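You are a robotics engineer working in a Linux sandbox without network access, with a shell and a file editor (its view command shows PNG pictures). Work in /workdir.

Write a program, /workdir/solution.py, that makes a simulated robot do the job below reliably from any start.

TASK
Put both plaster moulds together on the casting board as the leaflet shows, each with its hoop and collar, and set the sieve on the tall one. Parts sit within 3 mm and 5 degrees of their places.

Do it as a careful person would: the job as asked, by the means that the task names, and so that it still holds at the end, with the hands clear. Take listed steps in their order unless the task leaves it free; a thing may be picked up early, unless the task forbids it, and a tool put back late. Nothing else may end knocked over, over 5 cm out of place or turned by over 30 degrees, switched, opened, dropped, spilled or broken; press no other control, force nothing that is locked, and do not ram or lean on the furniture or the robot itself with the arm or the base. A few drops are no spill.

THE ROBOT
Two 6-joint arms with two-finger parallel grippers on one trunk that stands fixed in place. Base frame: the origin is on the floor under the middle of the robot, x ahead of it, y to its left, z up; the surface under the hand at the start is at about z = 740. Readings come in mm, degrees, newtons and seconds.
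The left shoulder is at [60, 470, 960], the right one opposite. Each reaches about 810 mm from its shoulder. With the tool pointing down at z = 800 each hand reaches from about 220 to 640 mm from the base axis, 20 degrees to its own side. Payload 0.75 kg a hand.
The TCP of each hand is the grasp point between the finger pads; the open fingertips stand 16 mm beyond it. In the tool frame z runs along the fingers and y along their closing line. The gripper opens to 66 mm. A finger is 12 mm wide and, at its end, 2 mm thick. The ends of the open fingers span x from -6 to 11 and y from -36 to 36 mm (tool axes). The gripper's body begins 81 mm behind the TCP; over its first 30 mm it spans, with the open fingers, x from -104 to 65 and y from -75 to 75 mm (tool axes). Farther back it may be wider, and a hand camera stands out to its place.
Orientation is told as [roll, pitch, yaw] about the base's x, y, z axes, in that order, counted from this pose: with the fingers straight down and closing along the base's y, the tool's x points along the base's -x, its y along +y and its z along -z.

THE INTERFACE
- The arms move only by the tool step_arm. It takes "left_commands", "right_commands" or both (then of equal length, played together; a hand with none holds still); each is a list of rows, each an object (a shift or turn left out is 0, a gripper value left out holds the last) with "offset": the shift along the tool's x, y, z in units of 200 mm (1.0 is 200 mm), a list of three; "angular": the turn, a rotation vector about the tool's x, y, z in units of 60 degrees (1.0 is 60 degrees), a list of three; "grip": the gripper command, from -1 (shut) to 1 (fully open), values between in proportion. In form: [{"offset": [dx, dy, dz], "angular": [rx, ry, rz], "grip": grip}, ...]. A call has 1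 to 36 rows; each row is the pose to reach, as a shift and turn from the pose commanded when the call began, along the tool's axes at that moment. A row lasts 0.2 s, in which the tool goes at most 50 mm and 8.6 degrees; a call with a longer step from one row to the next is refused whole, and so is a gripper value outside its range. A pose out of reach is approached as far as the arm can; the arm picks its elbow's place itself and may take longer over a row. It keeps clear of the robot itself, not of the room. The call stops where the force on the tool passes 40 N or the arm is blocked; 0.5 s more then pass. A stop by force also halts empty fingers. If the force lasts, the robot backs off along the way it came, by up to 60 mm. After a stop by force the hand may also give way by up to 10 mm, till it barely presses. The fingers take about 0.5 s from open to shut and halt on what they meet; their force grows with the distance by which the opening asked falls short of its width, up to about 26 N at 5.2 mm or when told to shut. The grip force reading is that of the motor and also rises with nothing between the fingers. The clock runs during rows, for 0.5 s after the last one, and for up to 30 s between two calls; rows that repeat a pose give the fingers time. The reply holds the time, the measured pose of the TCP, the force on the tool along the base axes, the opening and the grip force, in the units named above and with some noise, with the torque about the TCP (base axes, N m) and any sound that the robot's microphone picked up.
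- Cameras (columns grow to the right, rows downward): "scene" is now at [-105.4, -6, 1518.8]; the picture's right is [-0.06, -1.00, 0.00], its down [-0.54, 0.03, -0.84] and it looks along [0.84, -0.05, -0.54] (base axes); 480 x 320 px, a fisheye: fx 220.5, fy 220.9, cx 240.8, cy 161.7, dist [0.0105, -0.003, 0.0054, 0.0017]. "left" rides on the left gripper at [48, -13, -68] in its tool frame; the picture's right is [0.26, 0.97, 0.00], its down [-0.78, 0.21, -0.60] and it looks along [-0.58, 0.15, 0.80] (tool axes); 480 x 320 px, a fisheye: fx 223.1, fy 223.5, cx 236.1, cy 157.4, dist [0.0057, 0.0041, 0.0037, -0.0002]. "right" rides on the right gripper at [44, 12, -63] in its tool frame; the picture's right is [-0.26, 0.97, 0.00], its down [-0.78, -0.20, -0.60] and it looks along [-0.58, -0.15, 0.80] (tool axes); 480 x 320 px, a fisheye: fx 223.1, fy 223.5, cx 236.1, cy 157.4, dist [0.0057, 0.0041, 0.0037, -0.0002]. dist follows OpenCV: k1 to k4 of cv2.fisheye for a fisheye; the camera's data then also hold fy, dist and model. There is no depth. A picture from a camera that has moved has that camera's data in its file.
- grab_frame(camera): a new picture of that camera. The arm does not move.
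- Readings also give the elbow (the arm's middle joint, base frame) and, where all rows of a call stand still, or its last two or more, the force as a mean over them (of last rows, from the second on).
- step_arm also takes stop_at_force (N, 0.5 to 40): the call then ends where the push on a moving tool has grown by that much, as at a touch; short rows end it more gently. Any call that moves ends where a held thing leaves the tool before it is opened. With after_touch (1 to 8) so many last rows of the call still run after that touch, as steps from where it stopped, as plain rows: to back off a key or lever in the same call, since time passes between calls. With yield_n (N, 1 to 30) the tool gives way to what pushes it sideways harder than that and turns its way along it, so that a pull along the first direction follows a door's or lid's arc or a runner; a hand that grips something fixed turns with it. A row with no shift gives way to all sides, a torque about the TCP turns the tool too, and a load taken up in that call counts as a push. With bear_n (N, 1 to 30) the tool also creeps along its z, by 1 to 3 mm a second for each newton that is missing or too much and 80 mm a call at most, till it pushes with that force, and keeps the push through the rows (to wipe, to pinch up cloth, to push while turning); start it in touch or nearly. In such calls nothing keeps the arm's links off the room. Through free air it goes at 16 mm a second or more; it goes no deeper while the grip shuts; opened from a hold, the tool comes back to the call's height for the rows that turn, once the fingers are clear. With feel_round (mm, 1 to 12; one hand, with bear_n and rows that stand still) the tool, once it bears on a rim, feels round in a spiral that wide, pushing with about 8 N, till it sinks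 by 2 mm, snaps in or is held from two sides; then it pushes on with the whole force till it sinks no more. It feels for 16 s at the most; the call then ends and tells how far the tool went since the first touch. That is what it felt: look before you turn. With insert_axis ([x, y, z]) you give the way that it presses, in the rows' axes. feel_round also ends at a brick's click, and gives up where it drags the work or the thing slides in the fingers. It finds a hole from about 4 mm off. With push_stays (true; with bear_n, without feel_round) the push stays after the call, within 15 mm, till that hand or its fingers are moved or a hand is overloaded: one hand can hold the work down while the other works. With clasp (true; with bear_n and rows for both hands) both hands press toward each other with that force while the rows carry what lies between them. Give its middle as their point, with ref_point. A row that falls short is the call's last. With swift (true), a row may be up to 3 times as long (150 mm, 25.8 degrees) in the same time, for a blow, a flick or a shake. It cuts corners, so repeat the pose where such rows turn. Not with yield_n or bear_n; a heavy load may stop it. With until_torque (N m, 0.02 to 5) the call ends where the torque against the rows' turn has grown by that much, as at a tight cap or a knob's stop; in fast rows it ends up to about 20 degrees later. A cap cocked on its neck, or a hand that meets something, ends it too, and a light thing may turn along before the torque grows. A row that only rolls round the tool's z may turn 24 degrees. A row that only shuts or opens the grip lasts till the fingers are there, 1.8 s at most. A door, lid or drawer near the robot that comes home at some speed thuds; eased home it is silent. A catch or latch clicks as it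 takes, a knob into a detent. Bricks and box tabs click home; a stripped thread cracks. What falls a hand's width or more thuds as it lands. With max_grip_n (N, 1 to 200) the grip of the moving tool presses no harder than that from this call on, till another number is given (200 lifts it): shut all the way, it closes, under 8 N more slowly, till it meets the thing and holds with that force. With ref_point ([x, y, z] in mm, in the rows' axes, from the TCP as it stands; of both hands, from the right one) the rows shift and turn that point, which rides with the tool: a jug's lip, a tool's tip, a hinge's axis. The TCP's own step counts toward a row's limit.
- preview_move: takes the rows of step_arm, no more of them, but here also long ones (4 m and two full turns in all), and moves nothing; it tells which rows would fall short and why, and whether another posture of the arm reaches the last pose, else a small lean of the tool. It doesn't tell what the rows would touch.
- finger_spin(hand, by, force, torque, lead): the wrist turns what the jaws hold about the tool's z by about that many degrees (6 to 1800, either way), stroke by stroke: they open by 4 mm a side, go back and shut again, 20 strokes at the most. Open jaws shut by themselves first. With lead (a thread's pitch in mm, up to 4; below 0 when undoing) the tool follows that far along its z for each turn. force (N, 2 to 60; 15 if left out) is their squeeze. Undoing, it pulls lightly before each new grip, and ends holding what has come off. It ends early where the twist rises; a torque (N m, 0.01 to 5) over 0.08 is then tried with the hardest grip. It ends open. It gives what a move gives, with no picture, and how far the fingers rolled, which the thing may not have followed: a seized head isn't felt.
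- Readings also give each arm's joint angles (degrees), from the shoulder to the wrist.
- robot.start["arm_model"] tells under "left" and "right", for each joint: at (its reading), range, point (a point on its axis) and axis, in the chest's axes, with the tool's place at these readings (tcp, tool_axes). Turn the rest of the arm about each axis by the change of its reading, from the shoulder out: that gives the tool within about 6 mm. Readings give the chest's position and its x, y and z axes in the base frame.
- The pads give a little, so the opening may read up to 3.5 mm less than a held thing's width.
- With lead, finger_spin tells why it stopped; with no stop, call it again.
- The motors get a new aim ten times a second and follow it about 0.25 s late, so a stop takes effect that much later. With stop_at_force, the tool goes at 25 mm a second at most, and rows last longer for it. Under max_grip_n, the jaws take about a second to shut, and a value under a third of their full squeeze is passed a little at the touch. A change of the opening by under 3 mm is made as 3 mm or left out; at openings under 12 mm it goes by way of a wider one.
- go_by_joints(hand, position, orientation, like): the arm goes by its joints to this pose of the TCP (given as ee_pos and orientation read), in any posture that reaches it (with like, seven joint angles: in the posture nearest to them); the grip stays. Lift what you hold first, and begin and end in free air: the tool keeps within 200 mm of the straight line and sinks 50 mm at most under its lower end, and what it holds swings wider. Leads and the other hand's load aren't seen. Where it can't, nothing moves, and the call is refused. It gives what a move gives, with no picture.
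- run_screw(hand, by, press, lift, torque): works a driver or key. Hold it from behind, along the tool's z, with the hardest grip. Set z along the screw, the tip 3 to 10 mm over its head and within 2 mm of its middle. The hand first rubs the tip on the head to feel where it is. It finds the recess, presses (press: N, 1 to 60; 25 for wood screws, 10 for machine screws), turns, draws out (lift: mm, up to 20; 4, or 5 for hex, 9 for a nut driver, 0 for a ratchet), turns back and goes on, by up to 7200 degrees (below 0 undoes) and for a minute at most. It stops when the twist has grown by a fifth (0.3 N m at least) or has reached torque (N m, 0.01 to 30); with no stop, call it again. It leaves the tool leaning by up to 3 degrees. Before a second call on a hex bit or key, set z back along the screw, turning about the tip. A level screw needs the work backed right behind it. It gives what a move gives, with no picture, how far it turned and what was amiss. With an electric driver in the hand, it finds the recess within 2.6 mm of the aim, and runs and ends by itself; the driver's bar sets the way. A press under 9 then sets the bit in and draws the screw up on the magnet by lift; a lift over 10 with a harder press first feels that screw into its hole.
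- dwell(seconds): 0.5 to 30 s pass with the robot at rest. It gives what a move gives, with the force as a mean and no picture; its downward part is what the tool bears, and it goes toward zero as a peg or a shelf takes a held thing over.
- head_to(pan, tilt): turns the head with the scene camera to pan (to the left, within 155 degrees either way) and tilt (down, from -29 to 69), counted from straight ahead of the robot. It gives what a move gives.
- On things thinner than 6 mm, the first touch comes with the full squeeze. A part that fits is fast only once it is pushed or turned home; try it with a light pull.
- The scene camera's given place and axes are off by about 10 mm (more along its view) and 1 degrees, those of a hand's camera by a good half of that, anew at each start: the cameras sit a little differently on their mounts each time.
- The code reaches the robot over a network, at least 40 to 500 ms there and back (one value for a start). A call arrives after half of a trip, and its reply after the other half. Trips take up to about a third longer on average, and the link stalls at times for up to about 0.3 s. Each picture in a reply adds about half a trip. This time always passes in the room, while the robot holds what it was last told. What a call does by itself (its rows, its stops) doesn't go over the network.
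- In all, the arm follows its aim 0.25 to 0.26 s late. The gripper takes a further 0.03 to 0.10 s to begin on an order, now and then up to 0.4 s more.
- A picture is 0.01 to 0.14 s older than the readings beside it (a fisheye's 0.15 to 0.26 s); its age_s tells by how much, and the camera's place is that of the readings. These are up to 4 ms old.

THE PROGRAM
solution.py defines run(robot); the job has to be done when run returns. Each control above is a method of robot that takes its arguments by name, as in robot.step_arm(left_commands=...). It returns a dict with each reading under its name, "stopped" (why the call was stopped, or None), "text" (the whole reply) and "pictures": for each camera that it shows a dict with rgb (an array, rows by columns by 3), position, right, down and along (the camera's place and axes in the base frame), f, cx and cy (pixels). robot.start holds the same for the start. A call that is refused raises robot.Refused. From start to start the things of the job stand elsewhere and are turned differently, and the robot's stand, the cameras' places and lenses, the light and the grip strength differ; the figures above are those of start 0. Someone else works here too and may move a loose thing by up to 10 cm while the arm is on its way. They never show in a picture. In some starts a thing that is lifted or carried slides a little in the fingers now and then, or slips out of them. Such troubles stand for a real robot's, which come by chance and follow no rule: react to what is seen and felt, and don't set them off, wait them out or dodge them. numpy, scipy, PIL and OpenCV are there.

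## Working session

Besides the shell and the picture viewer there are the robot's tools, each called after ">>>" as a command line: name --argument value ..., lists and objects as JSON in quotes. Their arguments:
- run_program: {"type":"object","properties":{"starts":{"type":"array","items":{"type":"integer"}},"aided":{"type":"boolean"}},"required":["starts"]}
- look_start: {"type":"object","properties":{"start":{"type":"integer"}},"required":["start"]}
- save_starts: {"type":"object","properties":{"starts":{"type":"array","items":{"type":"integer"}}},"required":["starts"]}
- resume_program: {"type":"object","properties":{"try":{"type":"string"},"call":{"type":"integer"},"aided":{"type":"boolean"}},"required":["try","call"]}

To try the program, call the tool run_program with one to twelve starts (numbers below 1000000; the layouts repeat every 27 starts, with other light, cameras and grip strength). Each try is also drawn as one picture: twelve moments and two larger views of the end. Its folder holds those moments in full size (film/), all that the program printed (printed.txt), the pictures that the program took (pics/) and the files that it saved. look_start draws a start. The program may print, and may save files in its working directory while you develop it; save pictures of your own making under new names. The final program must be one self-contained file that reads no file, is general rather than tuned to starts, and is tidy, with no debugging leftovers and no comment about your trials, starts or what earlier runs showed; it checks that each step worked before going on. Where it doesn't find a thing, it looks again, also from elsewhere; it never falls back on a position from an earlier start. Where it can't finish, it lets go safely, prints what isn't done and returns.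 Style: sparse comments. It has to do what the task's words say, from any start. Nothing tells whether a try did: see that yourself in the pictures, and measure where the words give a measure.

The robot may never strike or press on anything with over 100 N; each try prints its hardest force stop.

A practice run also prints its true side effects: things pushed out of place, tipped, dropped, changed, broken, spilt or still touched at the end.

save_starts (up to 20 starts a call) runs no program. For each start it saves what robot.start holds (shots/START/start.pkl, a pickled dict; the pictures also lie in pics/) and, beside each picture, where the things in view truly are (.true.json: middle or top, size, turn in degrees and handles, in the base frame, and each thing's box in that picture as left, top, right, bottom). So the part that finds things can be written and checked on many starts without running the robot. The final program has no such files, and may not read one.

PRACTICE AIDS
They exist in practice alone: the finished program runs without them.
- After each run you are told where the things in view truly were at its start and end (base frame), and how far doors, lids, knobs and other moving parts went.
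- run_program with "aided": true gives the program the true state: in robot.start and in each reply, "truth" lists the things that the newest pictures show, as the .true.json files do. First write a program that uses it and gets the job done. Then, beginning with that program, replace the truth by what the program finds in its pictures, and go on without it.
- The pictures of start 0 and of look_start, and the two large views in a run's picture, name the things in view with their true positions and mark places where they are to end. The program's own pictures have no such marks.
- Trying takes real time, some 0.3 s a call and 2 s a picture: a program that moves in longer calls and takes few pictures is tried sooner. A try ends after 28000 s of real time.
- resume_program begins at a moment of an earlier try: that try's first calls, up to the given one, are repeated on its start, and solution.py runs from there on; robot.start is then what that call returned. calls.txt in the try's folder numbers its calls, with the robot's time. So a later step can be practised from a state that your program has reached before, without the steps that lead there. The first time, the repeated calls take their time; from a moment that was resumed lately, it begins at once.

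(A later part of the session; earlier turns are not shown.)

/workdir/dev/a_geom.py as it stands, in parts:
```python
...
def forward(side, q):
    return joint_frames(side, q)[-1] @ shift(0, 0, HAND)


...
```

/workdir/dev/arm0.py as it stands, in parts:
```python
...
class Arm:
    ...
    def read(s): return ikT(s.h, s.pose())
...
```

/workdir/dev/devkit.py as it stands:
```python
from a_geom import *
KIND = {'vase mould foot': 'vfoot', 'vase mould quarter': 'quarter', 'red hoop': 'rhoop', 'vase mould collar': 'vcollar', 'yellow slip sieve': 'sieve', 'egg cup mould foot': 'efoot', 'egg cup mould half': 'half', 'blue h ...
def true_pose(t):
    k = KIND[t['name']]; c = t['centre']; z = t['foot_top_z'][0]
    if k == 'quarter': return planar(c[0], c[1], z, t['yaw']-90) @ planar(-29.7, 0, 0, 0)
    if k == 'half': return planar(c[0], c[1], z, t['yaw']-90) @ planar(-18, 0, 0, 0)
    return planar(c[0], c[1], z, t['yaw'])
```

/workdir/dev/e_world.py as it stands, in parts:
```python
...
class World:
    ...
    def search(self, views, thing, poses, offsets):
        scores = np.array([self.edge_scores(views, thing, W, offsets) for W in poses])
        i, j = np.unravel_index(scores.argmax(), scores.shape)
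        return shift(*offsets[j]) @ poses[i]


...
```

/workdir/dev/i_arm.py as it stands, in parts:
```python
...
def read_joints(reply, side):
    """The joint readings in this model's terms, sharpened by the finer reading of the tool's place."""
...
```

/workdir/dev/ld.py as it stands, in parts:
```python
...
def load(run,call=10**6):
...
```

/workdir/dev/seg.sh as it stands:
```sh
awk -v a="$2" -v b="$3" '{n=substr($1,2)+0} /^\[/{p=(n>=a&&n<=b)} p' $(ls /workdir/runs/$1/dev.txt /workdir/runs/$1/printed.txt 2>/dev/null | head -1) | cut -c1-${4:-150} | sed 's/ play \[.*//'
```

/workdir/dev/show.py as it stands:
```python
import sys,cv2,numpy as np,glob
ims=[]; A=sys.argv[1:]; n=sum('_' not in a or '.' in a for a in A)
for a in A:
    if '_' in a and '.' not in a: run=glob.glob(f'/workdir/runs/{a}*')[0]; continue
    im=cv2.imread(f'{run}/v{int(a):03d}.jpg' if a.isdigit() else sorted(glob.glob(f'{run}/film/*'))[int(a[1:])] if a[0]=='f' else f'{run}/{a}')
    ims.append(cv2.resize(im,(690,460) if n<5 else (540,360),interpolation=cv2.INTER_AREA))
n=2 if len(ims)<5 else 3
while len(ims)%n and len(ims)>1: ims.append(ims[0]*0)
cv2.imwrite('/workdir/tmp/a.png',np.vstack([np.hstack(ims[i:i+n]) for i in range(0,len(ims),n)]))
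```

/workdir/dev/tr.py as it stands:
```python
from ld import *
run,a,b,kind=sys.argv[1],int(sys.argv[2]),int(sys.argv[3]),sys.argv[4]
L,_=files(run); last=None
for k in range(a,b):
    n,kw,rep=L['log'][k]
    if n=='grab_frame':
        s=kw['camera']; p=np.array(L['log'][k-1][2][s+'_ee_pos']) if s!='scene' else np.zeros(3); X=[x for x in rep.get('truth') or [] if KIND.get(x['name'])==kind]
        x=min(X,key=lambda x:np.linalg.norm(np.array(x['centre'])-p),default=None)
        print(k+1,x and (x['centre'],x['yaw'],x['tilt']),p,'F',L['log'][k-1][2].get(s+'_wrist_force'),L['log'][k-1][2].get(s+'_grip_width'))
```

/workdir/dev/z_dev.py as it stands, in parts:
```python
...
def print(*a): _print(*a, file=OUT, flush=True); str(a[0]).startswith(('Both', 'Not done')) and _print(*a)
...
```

```bash
cd /workdir/dev; export OMP_NUM_THREADS=1 OPENBLAS_NUM_THREADS=1; cat > t56.py <<'E'
from ld import *
import re
rows=[]
for d in sorted(glob.glob(f'/workdir/runs/{sys.argv[1]}*')):
    L=pickle.load(open(d+'/log.pkl','rb'))['log']; lines=open(d+'/dev.txt').read().split('\n'); 
    for i,l in enumerate(lines):
        if 'PICK' in l: kind,side=l.split()[3:5]; lean=int(re.search(r'lean (\d+)',l).group(1)); table=float(re.search(r'to \[(.*?)\]',l).group(1).split()[2])<745; n=0
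        if 'settle' in l: k0=int(l[1:].split()[0]); m0=np.array(re.search(r'-> \[(.*?)\]',l).group(1).split(),float)
        if 'SEAT' in l:
            k1=int(l[1:].split()[0]); m1=np.array(re.search(r'SEAT \w+ \[(.*?)\]',l).group(1).split(),float); n+=1
            P=[(L[k][0][0],read_joints(L[k][2],side),L[k][2][side+'_wrist_force'][2]) for k in range(k0-1,k1) if L[k][0] in('go_by_joints','step_arm') or k==k0-1 and L[k][0]!='grab_frame']
            if L[k0-1][0]=='grab_frame': P=[('d',read_joints(L[k0-2][2],side),0)]+P
            q0=P[0][1]; r=np.array([np.cos(np.radians(q0[0])),np.sin(np.radians(q0[0])),0]); t=np.cross([0,0,1],r); B=np.array([r,t,[0,0,1]])
            D=[(c,B@(forward(side,q)[:3,3]-forward(side,q0)[:3,3]),q-q0,f) for c,q,f in P[1:]]
            rows.append((d[-2:],kind,side,lean,table,n,'True' in l,-B@m0[:3],D,-B@m1[:3],q0))
pickle.dump(rows,open('/workdir/tmp/seats.pkl','wb'))
for s,kind,side,lean,table,n,ok,a,D,b,q in rows:
    if not kind.endswith('hoop') and (not ok or table or len(sys.argv)>2): print(s,kind[:2],side[0],lean,'T' if table else 'P',n,'ok' if ok else 'XX','J3 %.0f'%q[2],'start',a,' '.join(f'{c}{x}' for c,x,_,f in D),'end',b)
E
python3 t56.py 027
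```

```text
55 qu l 35 T 1 ok J3 101 start [-0.4  1.4 -2.5] g[ -1.3   0.1 -12.5] s[ -1.5  -0.6 -13.4] end [-1.6  1.3  0.2]
55 ef r 0 T 1 ok J3 69 start [ 0.2  0.5 -3.6] g[ -1.    0.1 -10.2] s[ -1.1   0.2 -12.1] end [-0.4  0.3  0.4]
55 si r 5 T 1 ok J3 62 start [-0.7 -0.2 -4.3] g[ 0.9  0.5 -8.1] s[  0.4   0.5 -12.5] end [ 0.2  0.1 -0.7]
56 si r 30 T 1 ok J3 73 start [ 0.2 -0.7 -2.4] g[-0.   0.5  0.2] g[  0.7  -1.1 -10.7] s[  1.8  -1.1 -13.6] end [ 2.9 -1.4  0.4]
58 qu l 40 P 1 XX J3 45 start [ 0.6 -0.5 -1.4] g[-0.1 -0.6  0.8] g[ 0.5 -0.8 -5.5] s[ 1.6 -1.1 -7.6] end [ 3.  -1.6  5.2]
58 qu l 40 P 2 XX J3 45 start [-0.3 -0.7 -0.7] g[-0.4  0.   0. ] g[ 0.5 -0.4 -6.8] s[ 1.3 -0.4 -9.6] end [ 1.4 -1.1  3.8]
58 qu l 40 P 3 XX J3 45 start [0.8 0.2 2.1] g[-0.  -1.4  0.7] g[ 0.4 -1.5 -9.7] s[  1.5  -1.7 -11.7] end [ 2.8 -1.7  4.5]
58 qu l 40 P 4 XX J3 45 start [-0.1 -0.4  1.3] g[ 0.7 -0.9  1.4] g[ 0.5 -0.3 -8.8] s[  1.2  -0.4 -11.6] end [ 1.2 -0.6  3.1]
58 qu l 15 T 1 ok J3 44 start [-0.1 -0.3 -1.1] g[ 1.  -0.5 -0.6] g[ -0.7  -0.3 -14.4] s[ -0.1  -0.3 -15.4] end [ 0.1  0.  -0.3]
58 qu l 5 T 1 ok J3 70 start [-0.2  0.3 -1.7] g[ -0.7   0.2 -12.2] s[ -1.    0.4 -15.5] end [-1.2  0.6 -1. ]
59 vf l 30 P 1 XX J3 45 start [-0.1 -0.5 -1.3] g[ 0.4 -0.7 -1.1] g[ 0.8  0.3 -8.5] s[ 1.9  1.  -8.4] end [1.7 0.6 5.3]
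59 vf l 30 P 2 XX J3 46 start [ 0.1 -0.1  0. ] g[ 1.  -0.1  1. ] g[ 0.8  0.3 -9.5] s[ 1.5  0.7 -9.7] end [1.7 0.4 5.4]
59 vf l 30 P 3 XX J3 47 start [ 0.6 -0.5  1.8] g[1.1 0.2 1.1] g[  0.3   0.7 -11.9] s[  0.6   0.8 -12. ] end [1.5 0.1 4.9]
59 ef r 30 P 1 XX J3 50 start [ 0.6 -0.5 -1.2] g[0.4 0.8 0.5] g[ 0.3  0.3 -8.8] s[ 0.5  0.3 -9. ] end [1.2 0.2 5.3]
59 si r 10 T 1 ok J3 65 start [-0.5 -0.4 -1.5] g[  0.3  -0.7 -11. ] s[ -0.4  -0.9 -15.2] end [-0.6 -1.3 -0.7]
60 ha r 10 P 1 XX J3 44 start [ 0.3 -0.4 -0.1] g[-0.   0.4 -0.6] g[-0.4  0.4 -7. ] s[ 1.3 -0.1 -7.8] end [2.2 0.3 5.8]
60 ha r 10 P 2 XX J3 44 start [-0.1 -0.8  0.3] g[ 0.   0.1 -0.1] g[ 1.  -0.2 -7.6] s[ 2.6 -0.2 -8.4] end [ 3.3 -0.6  6. ]
60 ha r 10 P 3 XX J3 43 start [-0.2  0.2  0.5] g[ 0.3  0.1 -1.3] g[ 0.8 -0.  -8.1] s[ 2.5 -0.1 -8.8] end [2.9 0.2 5.5]
60 ha r 10 P 4 XX J3 41 start [ 0.5  0.3 -0.2] g[-0.5 -0.1 -2.1] g[ 0.4 -0.2 -7.1] s[ 1.1 -2.7 -9.8] end [3.9 2.  4.7]
62 vf l 20 P 1 XX J3 48 start [ 0.6 -0.1 -0.9] g[ 0.5 -1.3 -0.1] g[ 0.4  0.1 -8.1] s[ 0.7  0.5 -8.9] end [ 1.2 -0.1  5.1]
62 vf l 20 P 2 XX J3 49 start [-0.4  0.3  0.5] g[-0.1  0.  -0.8] g[  0.7   0.3 -10.1] s[  0.9   0.2 -10.9] end [0.7 0.3 4.1]
62 vf l 20 P 3 XX J3 48 start [ 0.5  0.5 -1.2] g[ 1.2 -0.2 -0.3] g[ 0.7  0.  -7.8] s[ 0.8  0.1 -7.9] end [1.9 0.6 5.9]
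62 vf l 20 P 4 XX J3 47 start [ 0.2 -0.5 -2. ] g[-0.1 -0.1 -0.4] g[ 1.   0.5 -7.1] s[ 1.   0.5 -7.1] end [ 1.7 -0.4  5.9]
67 si r 10 T 1 ok J3 62 start [ 0.2 -0.2 -2.1] g[ -0.7  -0.1 -11.7] s[  0.1   0.3 -14.1] end [ 0.3 -0.1 -0.5]
71 vf l 35 P 1 XX J3 36 start [0.2 0.2 0.7] g[ 0.9 -0.3  0.6] g[ 2.5 -0.6 -8.3] s[ 3.1 -0.4 -8.5] end [3.9 0.1 7.9]
75 si r 10 T 1 ok J3 65 start [ 0.5  0.1 -3. ] g[ -2.4   0.1 -12.3] s[ -2.    0.3 -12.7] end [-1.7 -0.   0.5]
79 ef r 20 T 1 ok J3 64 start [-0.3  0.4 -2.7] g[ 0.7  1.  -0.5] g[ -2.    0.4 -13.2] s[ -1.6   0.4 -13.4] end [-2.   0.7  0.2]
79 ec r 10 T 1 ok J3 62 start [ 0.6 -0.3 -0.7] g[-0.6 -0.3 -1.1] g[ -1.    0.  -13.5] s[ -0.2   0.5 -14.8] end [0.7 0.5 0.7]
```

```bash
cd /workdir/dev; export OMP_NUM_THREADS=1 OPENBLAS_NUM_THREADS=1; cat > t57.py <<'E'
from ld import *
import re
for d in sorted(glob.glob(f'/workdir/runs/{sys.argv[1]}*')):
    L=pickle.load(open(d+'/log.pkl','rb'))['log']; lines=open(d+'/dev.txt').read().split('\n')
    for i,l in enumerate(lines):
        if 'PICK' in l and 'hoop' in l and float(re.search(r'to \[(.*?)\]',l).group(1).split()[2])>745:
            k=int(l[1:].split()[0]); kind=l.split()[3]; sub='quarter' if kind=='rhoop' else 'half'; T={}
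            goal=np.array(re.search(r'to \[(.*?)\]',l).group(1).split(),float)
            for _,_,rep in L[:k+22]:
                for x in rep.get('truth') or []:
                    if KIND.get(x['name'])==sub and x['centre'][2]>795 and np.hypot(*(np.array(x['centre'])-goal)[:2])<45: T[round(x['yaw']/90)%4]=x
            c=np.mean([x['centre'] for x in T.values()],0)
            res=[]
            for m in lines[i+1:]:
                if 'PICK' in m: break
                if 'SEAT' in m: res.append(re.search(r'SEAT (.*?) J',m).group(1))
            print(d[-2:],kind,l.split()[4],re.search(r'lean \d+ w \S+',l).group(0),[(j*90,(np.array(x['centre'])-c)[:2].round(1).tolist(),x['yaw'],x['tilt']) for j,x in sorted(T.items())] if sub=='quarter' else '', re.sub(' +',' ',' | '.join(res)))
E
python3 t57.py 027; python3 t56.py 027 all | grep " P " | grep -v XX | awk '$4>=20' | cut -c1-150 | head -70
```

```text
55 bhoop right lean 25 w 11.4  True [ 0.3 0.7 0. 0.4 -0.4 0.4]
55 rhoop left lean 10 w 11.4 [(0, [-0.2, -30.8], 0.0, 0), (90, [30.8, -0.8], 90.0, 0), (180, [-0.2, 30.2], -180.0, 0), (270, [-30.2, 1.2], -90.0, 0)] False [ -1.3 -0.5 -31.4 23.9 0.9 1.4] | False [-2.1 2.5 -4.5 1. 0.8 0.2] | False [-1.7 0.9 -3.9 0.8 0.9 -0.3] | False [-3.2 0.9 -5.5 1.2 0.8 -0.3] | True [-1.2 2. -1.7 0.8 0.3 0.7]
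55 rhoop left lean 30 w 11.4 [(0, [-0.5, -29.8], 0.0, 0), (90, [30.5, -0.8], 90.0, 0), (180, [-0.5, 30.2], 180.0, 0), (270, [-29.5, 0.2], -91.0, 0)] True [-0.8 0.6 -0.5 -0.4 0.2 -0. ]
56 bhoop right lean 5 w 11.4  True [ 0.9 -0.2 -0.3 0.3 -0.3 -0.1]
56 rhoop left lean 5 w 11.4 [(0, [0.0, -30.5], 2.0, 0), (90, [31.0, 0.5], 90.0, 0), (180, [-1.0, 30.5], -180.0, 0), (270, [-30.0, -0.5], -89.0, 0)] True [-0.7 -0.2 -0.8 0. 0.1 -0.1]
58 bhoop right lean 15 w 11.4  True [-0.5 -0.4 -0.9 -0.6 -0. 0. ]
58 rhoop left lean 15 w 11.4 [(0, [-0.2, -30.2], 0.0, 0), (90, [30.8, -0.2], 90.0, 0), (180, [-0.2, 30.8], 180.0, 0), (270, [-30.2, -0.2], -90.0, 0)] True [-1.3 -0.1 2.8 -4.8 0.6 0.2]
59 bhoop right lean 25 w 11.4  True [-0. 0.8 0. -0.4 -0.3 -0.2]
59 rhoop left lean 30 w 11.4 [(0, [0.0, -31.2], 0.0, 0), (90, [31.0, 0.8], 90.0, 0), (180, [-1.0, 30.8], 180.0, 0), (270, [-30.0, -0.2], -90.0, 0)] True [-0.9 0.3 -1.7 0.5 0.1 0.2]
60 bhoop right lean 5 w 11.4  False [-1.8 -0.9 -4.5 -5.1 0.2 0.6] | True [-1.9 -1.3 -1.2 -0.4 0.5 0.2]
60 rhoop left lean 5 w 11.4 [(0, [1.0, -30.5], 1.0, 0), (90, [30.0, 0.5], 90.0, 0), (180, [0.0, 30.5], 180.0, 0), (270, [-31.0, -0.5], -89.0, 0)] True [-0.6 -0.4 -0.4 0.1 0.3 0.3]
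67 bhoop right lean 15 w 11.4  True [-0.6 0.2 0. -0.1 -0.7 -0.1]
67 rhoop left lean 20 w 11.4 [(0, [0.8, -30.5], 0.0, 0), (90, [30.8, -0.5], 90.0, 0), (180, [-1.2, 30.5], -180.0, 0), (270, [-30.2, 0.5], -90.0, 0)] True [-0.9 -0.8 2.1 -4.1 0.9 0.1]
75 bhoop right lean 5 w 11.4  True [ 1.2 1.4 0.5 0.3 -0.7 0.1]
75 rhoop left lean 15 w 11.4 [(0, [0.0, -30.2], 0.0, 0), (90, [31.0, -1.2], 89.0, 0), (180, [0.0, 30.8], -179.0, 0), (270, [-31.0, 0.8], -90.0, 0)] True [-0.2 -0.1 -1.3 0.2 -0.2 0.1]
79 bhoop right lean 30 w 11.4  True [-0.5 0.4 -0.2 0.1 -0.1 0.2]
79 rhoop left lean 5 w 11.4 [(0, [0.8, -30.5], 2.0, 0), (90, [30.8, 0.5], 92.0, 0), (180, [-1.2, 30.5], -180.0, 0), (270, [-30.2, -0.5], -89.0, 0)] False [ 2.3 -0.5 -17.8 16.8 -0.5 1.2] | False [ -0.8 0.3 -25. 18.5 1.8 0.9] | True [-2. -0.8 -1. -0.1 -0.1 0.1]
55 ef r 25 P 1 ok J3 45 start [-0.1  0.  -1.1] g[-1.2  0.1 -1.6] g[ -0.5   0.2 -10.3] s[ -1.3  -0.4 -14.4] end [-1.3 -0.7 -0.6]
55 ha r 25 P 1 ok J3 45 start [0.1 0.7 1. ] g[0.5 1.  0.6] g[ -0.5   0.4 -14. ] s[  0.3   0.2 -15.4] end [ 0.4  0.5 -0.7]
55 ha r 25 P 1 ok J3 37 start [ 0.4 -0.2  0.4] g[ 0.1  0.1 -0.1] g[ -0.6  -0.1 -10.8] s[ -0.8  -0.2 -14.9] end [-0.  -0.5 -0.6]
55 qu l 20 P 1 ok J3 40 start [ 0.2  0.  -1.7] g[ 0.  -0.7 -0.6] g[ -0.4   0.  -11.1] s[  0.6  -0.  -12.1] end [ 0.8 -0.8  0.4]
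55 ec r 25 P 1 ok J3 42 start [0.7 0.1 2.2] g[ 0.3 -0.5  0. ] g[ -0.7   0.9 -12.3] s[ -0.    1.  -15.5] end [ 0.5  0.9 -0.6]
56 ha r 20 P 1 ok J3 57 start [-0.  -0.3  0.5] g[-0.1 -0.   0.2] g[ -1.6   0.1 -13.1] s[ -1.5  -0.2 -14.8] end [-1.  -0.4 -0.5]
56 ha l 25 P 1 ok J3 42 start [-0.2  0.3 -0.5] g[-0.   0.2 -0.3] g[  0.1   0.4 -10.2] s[  0.6   0.6 -13.3] end [0.2 0.7 0.2]
56 ec r 20 P 1 ok J3 49 start [ 0.4  0.3 -3.6] g[-0.1 -0.1 -0.3] g[-0.5  0.2 -6.8] s[-1.  0. -9.] end [-0.3  0.7  0.4]
58 vf l 30 P 1 ok J3 46 start [-0.5  0.1 -0.6] g[-0.1  0.4 -8.8] s[  0.1   0.5 -13.9] end [-0.3  0.2 -0.3]
58 qu l 40 P 5 ok J3 74 start [-0.3 -0.4 -0.3] g[  0.6  -0.2 -12.5] s[  1.1  -1.1 -15.8] end [ 1.5 -2.7 -0.1]
58 qu r 40 P 1 ok J3 40 start [0.4 0.3 1.1] g[-0.9  0.3 -0.1] g[ -0.2   0.3 -12.9] s[  0.2   0.1 -15.1] end [0.1 0.9 0. ]
58 qu l 35 P 1 ok J3 48 start [-0.4 -0.3 -2. ] g[-0.2 -0.5  0.2] g[-0.1 -0.3 -8.6] s[ -0.7  -0.2 -12.2] end [-1.1 -0.4 -0.6]
58 qu l 25 P 1 ok J3 35 start [-0.2  0.4 -1. ] g[ 0.2  0.4 -2. ] g[ -0.3   0.6 -11.4] s[ -0.3   0.5 -13.6] end [ 0.4  1.2 -0.7]
58 qu l 25 P 1 ok J3 28 start [-0.7 -0.2 -0.7] g[ 0.6 -0.3 -1.2] g[  0.2  -0.4 -10.2] s[ -0.2  -1.1 -13. ] end [-0.8 -1.3 -0.4]
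58 vc l 25 P 1 ok J3 39 start [-0.3 -0.1 -2.1] g[ 0.2  0.  -0.1] g[-0.2  0.9 -5.6] s[ -0.3   1.1 -10.9] end [-0.2  1.3 -0.3]
58 si r 35 P 1 ok J3 38 start [0.6 0.6 2.2] g[-0.2 -0.8  0.3] g[  0.4  -0.5 -12.7] s[  0.9  -1.3 -14.6] end [ 1.5 -0.5  0.2]
59 vf l 30 P 4 ok J3 47 start [-0.6 -0.3 -1.3] g[-0.3  0.  -0.9] g[  0.2   0.4 -10. ] s[  1.2   0.4 -13.5] end [0.7 0.5 0.1]
59 ef r 30 P 2 ok J3 49 start [ 0.3 -0.2 -0.7] g[-0.8 -0.4 -2.6] g[ -0.9  -0.4 -13.3] s[ -0.2   0.2 -14. ] end [-0.1  0.3  0.1]
59 ha r 25 P 1 ok J3 41 start [-0.6  0.6 -0.3] g[-0.2 -0.1 -0.2] g[ -0.6  -0.3 -11.3] s[ -0.   -0.3 -14.4] end [-0.3  0.2 -0.6]
59 ha r 20 P 1 ok J3 37 start [ 0.  -0.3 -1.4] g[-0.2 -0.2 -0.9] g[ -0.7   0.  -11.2] s[  0.3   0.  -13.3] end [ 0.4 -0.4 -0.5]
59 qu l 40 P 1 ok J3 41 start [-0.3 -0.1  0.4] g[-0.3 -0.1 -1.3] g[ -0.9   0.2 -14. ] s[  0.4   0.1 -14.2] end [-0.3  0.3  0.1]
59 qu l 30 P 1 ok J3 41 start [-0.5 -0.2  0.6] g[0.7 0.6 0.1] g[  0.1  -0.2 -10.3] s[ -0.3  -0.1 -15. ] end [ 0.5  0.1 -0.6]
59 qu l 35 P 1 ok J3 35 start [0.1 0.6 0.7] g[0.2 0.1 0. ] g[ 0.7  0.3 -8.7] s[  1.   -0.2 -13.6] end [2.2 0.7 0.2]
59 qu l 30 P 1 ok J3 43 start [ 0.3 -0.2 -1.1] g[-0.7 -0.2 -2.2] g[-0.6 -0.5 -8.7] s[ -1.2  -0.5 -12.9] end [-0.3 -0.7  0.1]
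59 ec r 25 P 1 ok J3 43 start [ 0.  -0.4  2.4] g[-0.2  0.  -0.1] g[  0.   -0.6 -10.6] s[ -0.9  -0.6 -15.4] end [-0.5 -0.8  0. ]
59 vc l 30 P 1 ok J3 32 start [0.5 0.7 2.7] g[-0.8 -0.5 -1.4] g[ -0.9  -0.3 -13.6] s[ -0.9   0.2 -16. ] end [-0.5  0.8 -0.3]
59 si l 30 P 1 ok J3 38 start [-0.  -0.4  2.8] g[-0.7  0.1 -1.9] g[ -0.3   0.2 -16.1] s[  0.3   0.3 -16. ] end [-0.2 -0.  -0.2]
60 qu l 20 P 1 ok J3 47 start [-0.8 -0.1 -0.2] g[0.8 0.2 0. ] g[ -0.4  -0.4 -11.9] s[ -0.1  -0.1 -15.3] end [-1.2  0.1 -1.2]
60 ec r 35 P 1 ok J3 77 start [-0.4 -0.  -1.7] g[ 1.2 -0.   0.6] g[-0.5  0.1 -9.3] s[ -0.3  -0.2 -11.5] end [-0.2 -0.1 -0.1]
60 si r 40 P 1 ok J3 41 start [-0.6 -0.4 -0.5] g[ 0.3 -1.2  0.3] g[-0.2 -0.7 -8.8] s[  0.3  -0.7 -12.7] end [ 0.  -1.1 -0.3]
67 vf l 20 P 1 ok J3 49 start [ 0.   0.  -0.8] g[ 0.4 -0.1 -0.4] g[ -1.1   0.2 -12.1] s[ -1.1   0.4 -14.4] end [-1.   0.3 -0.5]
67 ef r 30 P 1 ok J3 58 start [-0.3 -0.1 -1.9] g[-0.5  0.1 -0.7] g[ -0.7  -0.5 -12.2] s[ -0.7  -0.4 -13.5] end [-1.1 -0.5 -0.2]
67 qu l 30 P 1 ok J3 44 start [ 0.3 -0.3  0.7] g[-0.2 -0.  -0.2] g[ -0.5  -0.5 -10.4] s[  0.1  -0.1 -14.4] end [ 1.1 -0.2  0.2]
67 qu l 25 P 1 ok J3 46 start [ 0.1 -0.8 -1.6] g[-0.6 -0.2  0.2] g[ -0.6   0.7 -10.1] s[ -0.1   0.8 -12.9] end [ 0.4  0.4 -0.7]
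67 ec r 20 P 1 ok J3 50 start [-0.2  0.3 -3.6] g[ 0.2 -0.5 -7.9] s[ 0.4 -1.  -9.8] end [ 0.6 -0.7 -0.5]
67 vc l 20 P 1 ok J3 45 start [-0.2 -0.4 -0.7] g[-0.3  0.5 -2.3] g[-0.3  0.1 -9.2] s[  0.   -0.6 -12.9] end [-0.2 -1.1 -0.7]
67 si l 20 P 1 ok J3 41 start [ 0.2 -0.6  2.1] g[-0.5 -0.3 -2.5] g[  0.1  -0.1 -11.7] s[  1.1  -0.3 -15.5] end [ 1.4 -0.9 -0.2]
68 vf l 20 P 1 ok J3 46 start [-0.5 -0.7  0.1] g[ -0.2  -0.1 -10.6] s[ -0.3   0.3 -15.1] end [-0.7 -0.7 -0.3]
68 ef r 35 P 1 ok J3 39 start [-0.5 -0.6 -3.3] g[-0.   0.3 -0.1] g[ 0.1  0.1 -7.9] s[  0.2  -0.2 -12. ] end [-0.3 -0.9 -1. ]
71 vf l 35 P 2 ok J3 37 start [-0.7 -0.2 -1.9] g[-0.2  0.6 -0.4] g[ 0.3 -0.7 -8.3] s[  1.7   0.7 -10.6] end [1.1 0.5 2.5]
75 vf l 20 P 1 ok J3 48 start [ 0.4  0.2 -3.7] g[-0.1  0.  -0.4] g[-0.3 -0.5 -8.3] s[ -0.3  -0.3 -11.2] end [-0.  -0.4  0.1]
75 qu l 25 P 1 ok J3 45 start [-0.2 -0.   1.9] g[ 0.2 -0.1  0. ] g[ -0.3  -0.3 -12.4] s[ -0.5  -0.2 -15.9] end [-0.8  0.2 -0.1]
75 qu l 30 P 1 ok J3 47 start [-0.7  0.5 -0.6] g[-0.1  0.2 -1. ] g[ -0.3  -0.3 -10.3] s[ -0.4  -0.  -13.3] end [-0.8 -0.1 -0.5]
75 qu l 20 P 1 ok J3 43 start [-0.2  0.6 -1.4] g[-1.   0.3 -2. ] g[-0.2  0.5 -9.5] s[ -0.2   0.2 -12.6] end [-0.1  0.9 -0.3]
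75 ec r 20 P 1 ok J3 51 start [-0.5 -0.4  3.4] g[-0.6 -0.4 -1.8] g[ -0.7  -0.5 -14.5] s[ -0.5  -0.6 -17.3] end [-1.  -0.9 -0.5]
75 vc l 20 P 1 ok J3 46 start [-0.4  0.6  2. ] g[ 1.3  0.2 -0.1] g[ -0.4  -0.5 -13.4] s[  0.7  -0.5 -15.7] end [-0.   0.4 -0.4]
75 si l 20 P 1 ok J3 39 start [-0.8  0.1 -1.7] g[ 0.2  0.7 -0.7] g[ 0.5 -0.1 -9.5] s[  1.8   0.  -11.3] end [ 1.  -0.2 -0.1]
79 ef r 30 P 1 ok J3 38 start [-0.3  0.1 -3.3] g[-1.6 -0.3 -3.6] g[-0.4  0.1 -9.9] s[  0.7  -0.2 -11.2] end [ 0.3 -0.1  0.3]
79 ha l 25 P 1 ok J3 48 start [-0.5 -0.2 -0.6] g[ 0.2  0.1 -0.2] g[ -0.9   0.7 -12.5] s[ -0.3   0.6 -14.6] end [-0.5  0.7 -0.3]
79 ha l 20 P 1 ok J3 40 start [-0.1  0.4 -2.5] g[-0.4 -0.1 -1. ] g[-0.   0.4 -8.3] s[ -0.1   0.4 -12.1] end [ 0.3  1.1 -0.4]
79 ec l 25 P 1 ok J3 44 start [0.4 0.5 1.9] g[-0.  -0.3 -0.8] g[ -0.4  -0.3 -11.1] s[ -0.7  -0.5 -15.3] end [-0.8  0.1 -0.6]
79 si l 30 P 1 ok J3 76 start [-0.3  0.9 -0.4] g[  0.3   0.5 -10.4] s[  1.5   0.6 -13.1] end [ 1.   0.7 -0.7]
```

```bash
cd /workdir/dev; bash seg.sh 027_start60 149 186 170; python3 tr.py 027_start60 149 167 half; python3 show.py 027_start60 18 19 20 21 22 23
```

```text
[149 316s] look16 bo:0.86 vf:0.76 ef:0.80 qu:0.73 ec:0.79
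[149 316s]   PUT efoot ok error [-0.4 -0.4  0.1  0.   0.1 -0.3] est [478.6 -80.4 772. ] truth ([476.0, -80.0, 772.0], -90.0, 0)
[149 316s] PICK half right at [ 392.2 -221.4  770.1] lean 10 w 15.2 cost 2.2 to [478.6 -80.4 772. ] real 343
[153 322s] look17 bo:0.80 ef:0.75 ha:0.86 ha:0.81
[158 331s] look18 bo:0.84 vf:0.79 ef:0.77 ha:0.75
[160 333s]   settle [-1.6 -0.7 -1.  -0.   0.2  0.3] -> [ 0.2  0.1 -1.2  0.3 -0.4 -0. ] 2
[162 336s]   settle [-2.  -0.4 -2.8 -0.2  0.4 -0. ] -> [-0.4 -0.3 -0.5  0.1  0.2 -0.2] 1
[166 342s] look19 ha*:0.68 bo:0.86 ef:0.83
[166 342s]      moved half [ 1.4 -1.1  0.3 -0.4  1.1 -8.2]
[166 342s]   width 14.9 inhand-nominal [-0.6  0.9 -0.4 -0.5 -0.7  8.3]
[171 354s] look20 ha*:0.74 bo:0.81 vf:0.66 ef:0.75 ha:0.83 ec:0.78
[171 354s]      moved half [ 0.   0.1 -0.   0.2 -0.2 -0.1]
[175 361s] look21 ha*:0.74 bo:0.87 vf:0.94 ef:0.71 ha:0.79 ec:0.81
[175 361s]      moved half [ 0.1  0.1  0.  -0.1 -0.2  0. ]
[177 363s]   settle [-0.7  0.   0.6 -0.   0.1 -0. ] -> [-0.7  0.   0.6 -0.   0.1 -0. ] 0
[179 365s] look22 ha*:0.73 bo:0.87 vf:0.94 ef:0.73 ha:0.79 ec:0.78
[179 365s]      moved half [ 0.1  0.   0.  -0.  -0.1 -0. ]
[179 365s]   settle [-0.5  0.1  0.1 -0.   0.2 -0. ] -> [-0.5  0.1  0.1 -0.   0.2 -0. ] 0
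[184 370s] look23 ha*:0.67 bo:0.84 vf:0.94 ef:0.68 ha:0.78 ec:0.83
[184 370s]      moved half [-0.2  0.1  0.2  0.5  0.9  0.1]
[184 370s]   SEAT False [-1.5 -1.6 -5.8 -1.  -0.4 -0.5] J [ 38.   60.7  44.9   8.4  67.3 131.5]
153 ([389.0, -220.0, 770.0], -94.0, 0) [ 393.2 -197.4  907.7] F [7.3, 7.2, -2.0] 66.0
158 ([389.0, -220.0, 770.0], -94.0, 0) [ 388.  -208.4  824.8] F [-6.0, -5.7, 0.6] 31.0
166 ([387.0, -220.0, 787.0], -94.0, 1) [ 384.5 -211.9  813.7] F [0.5, 0.7, -6.4] 14.9
```

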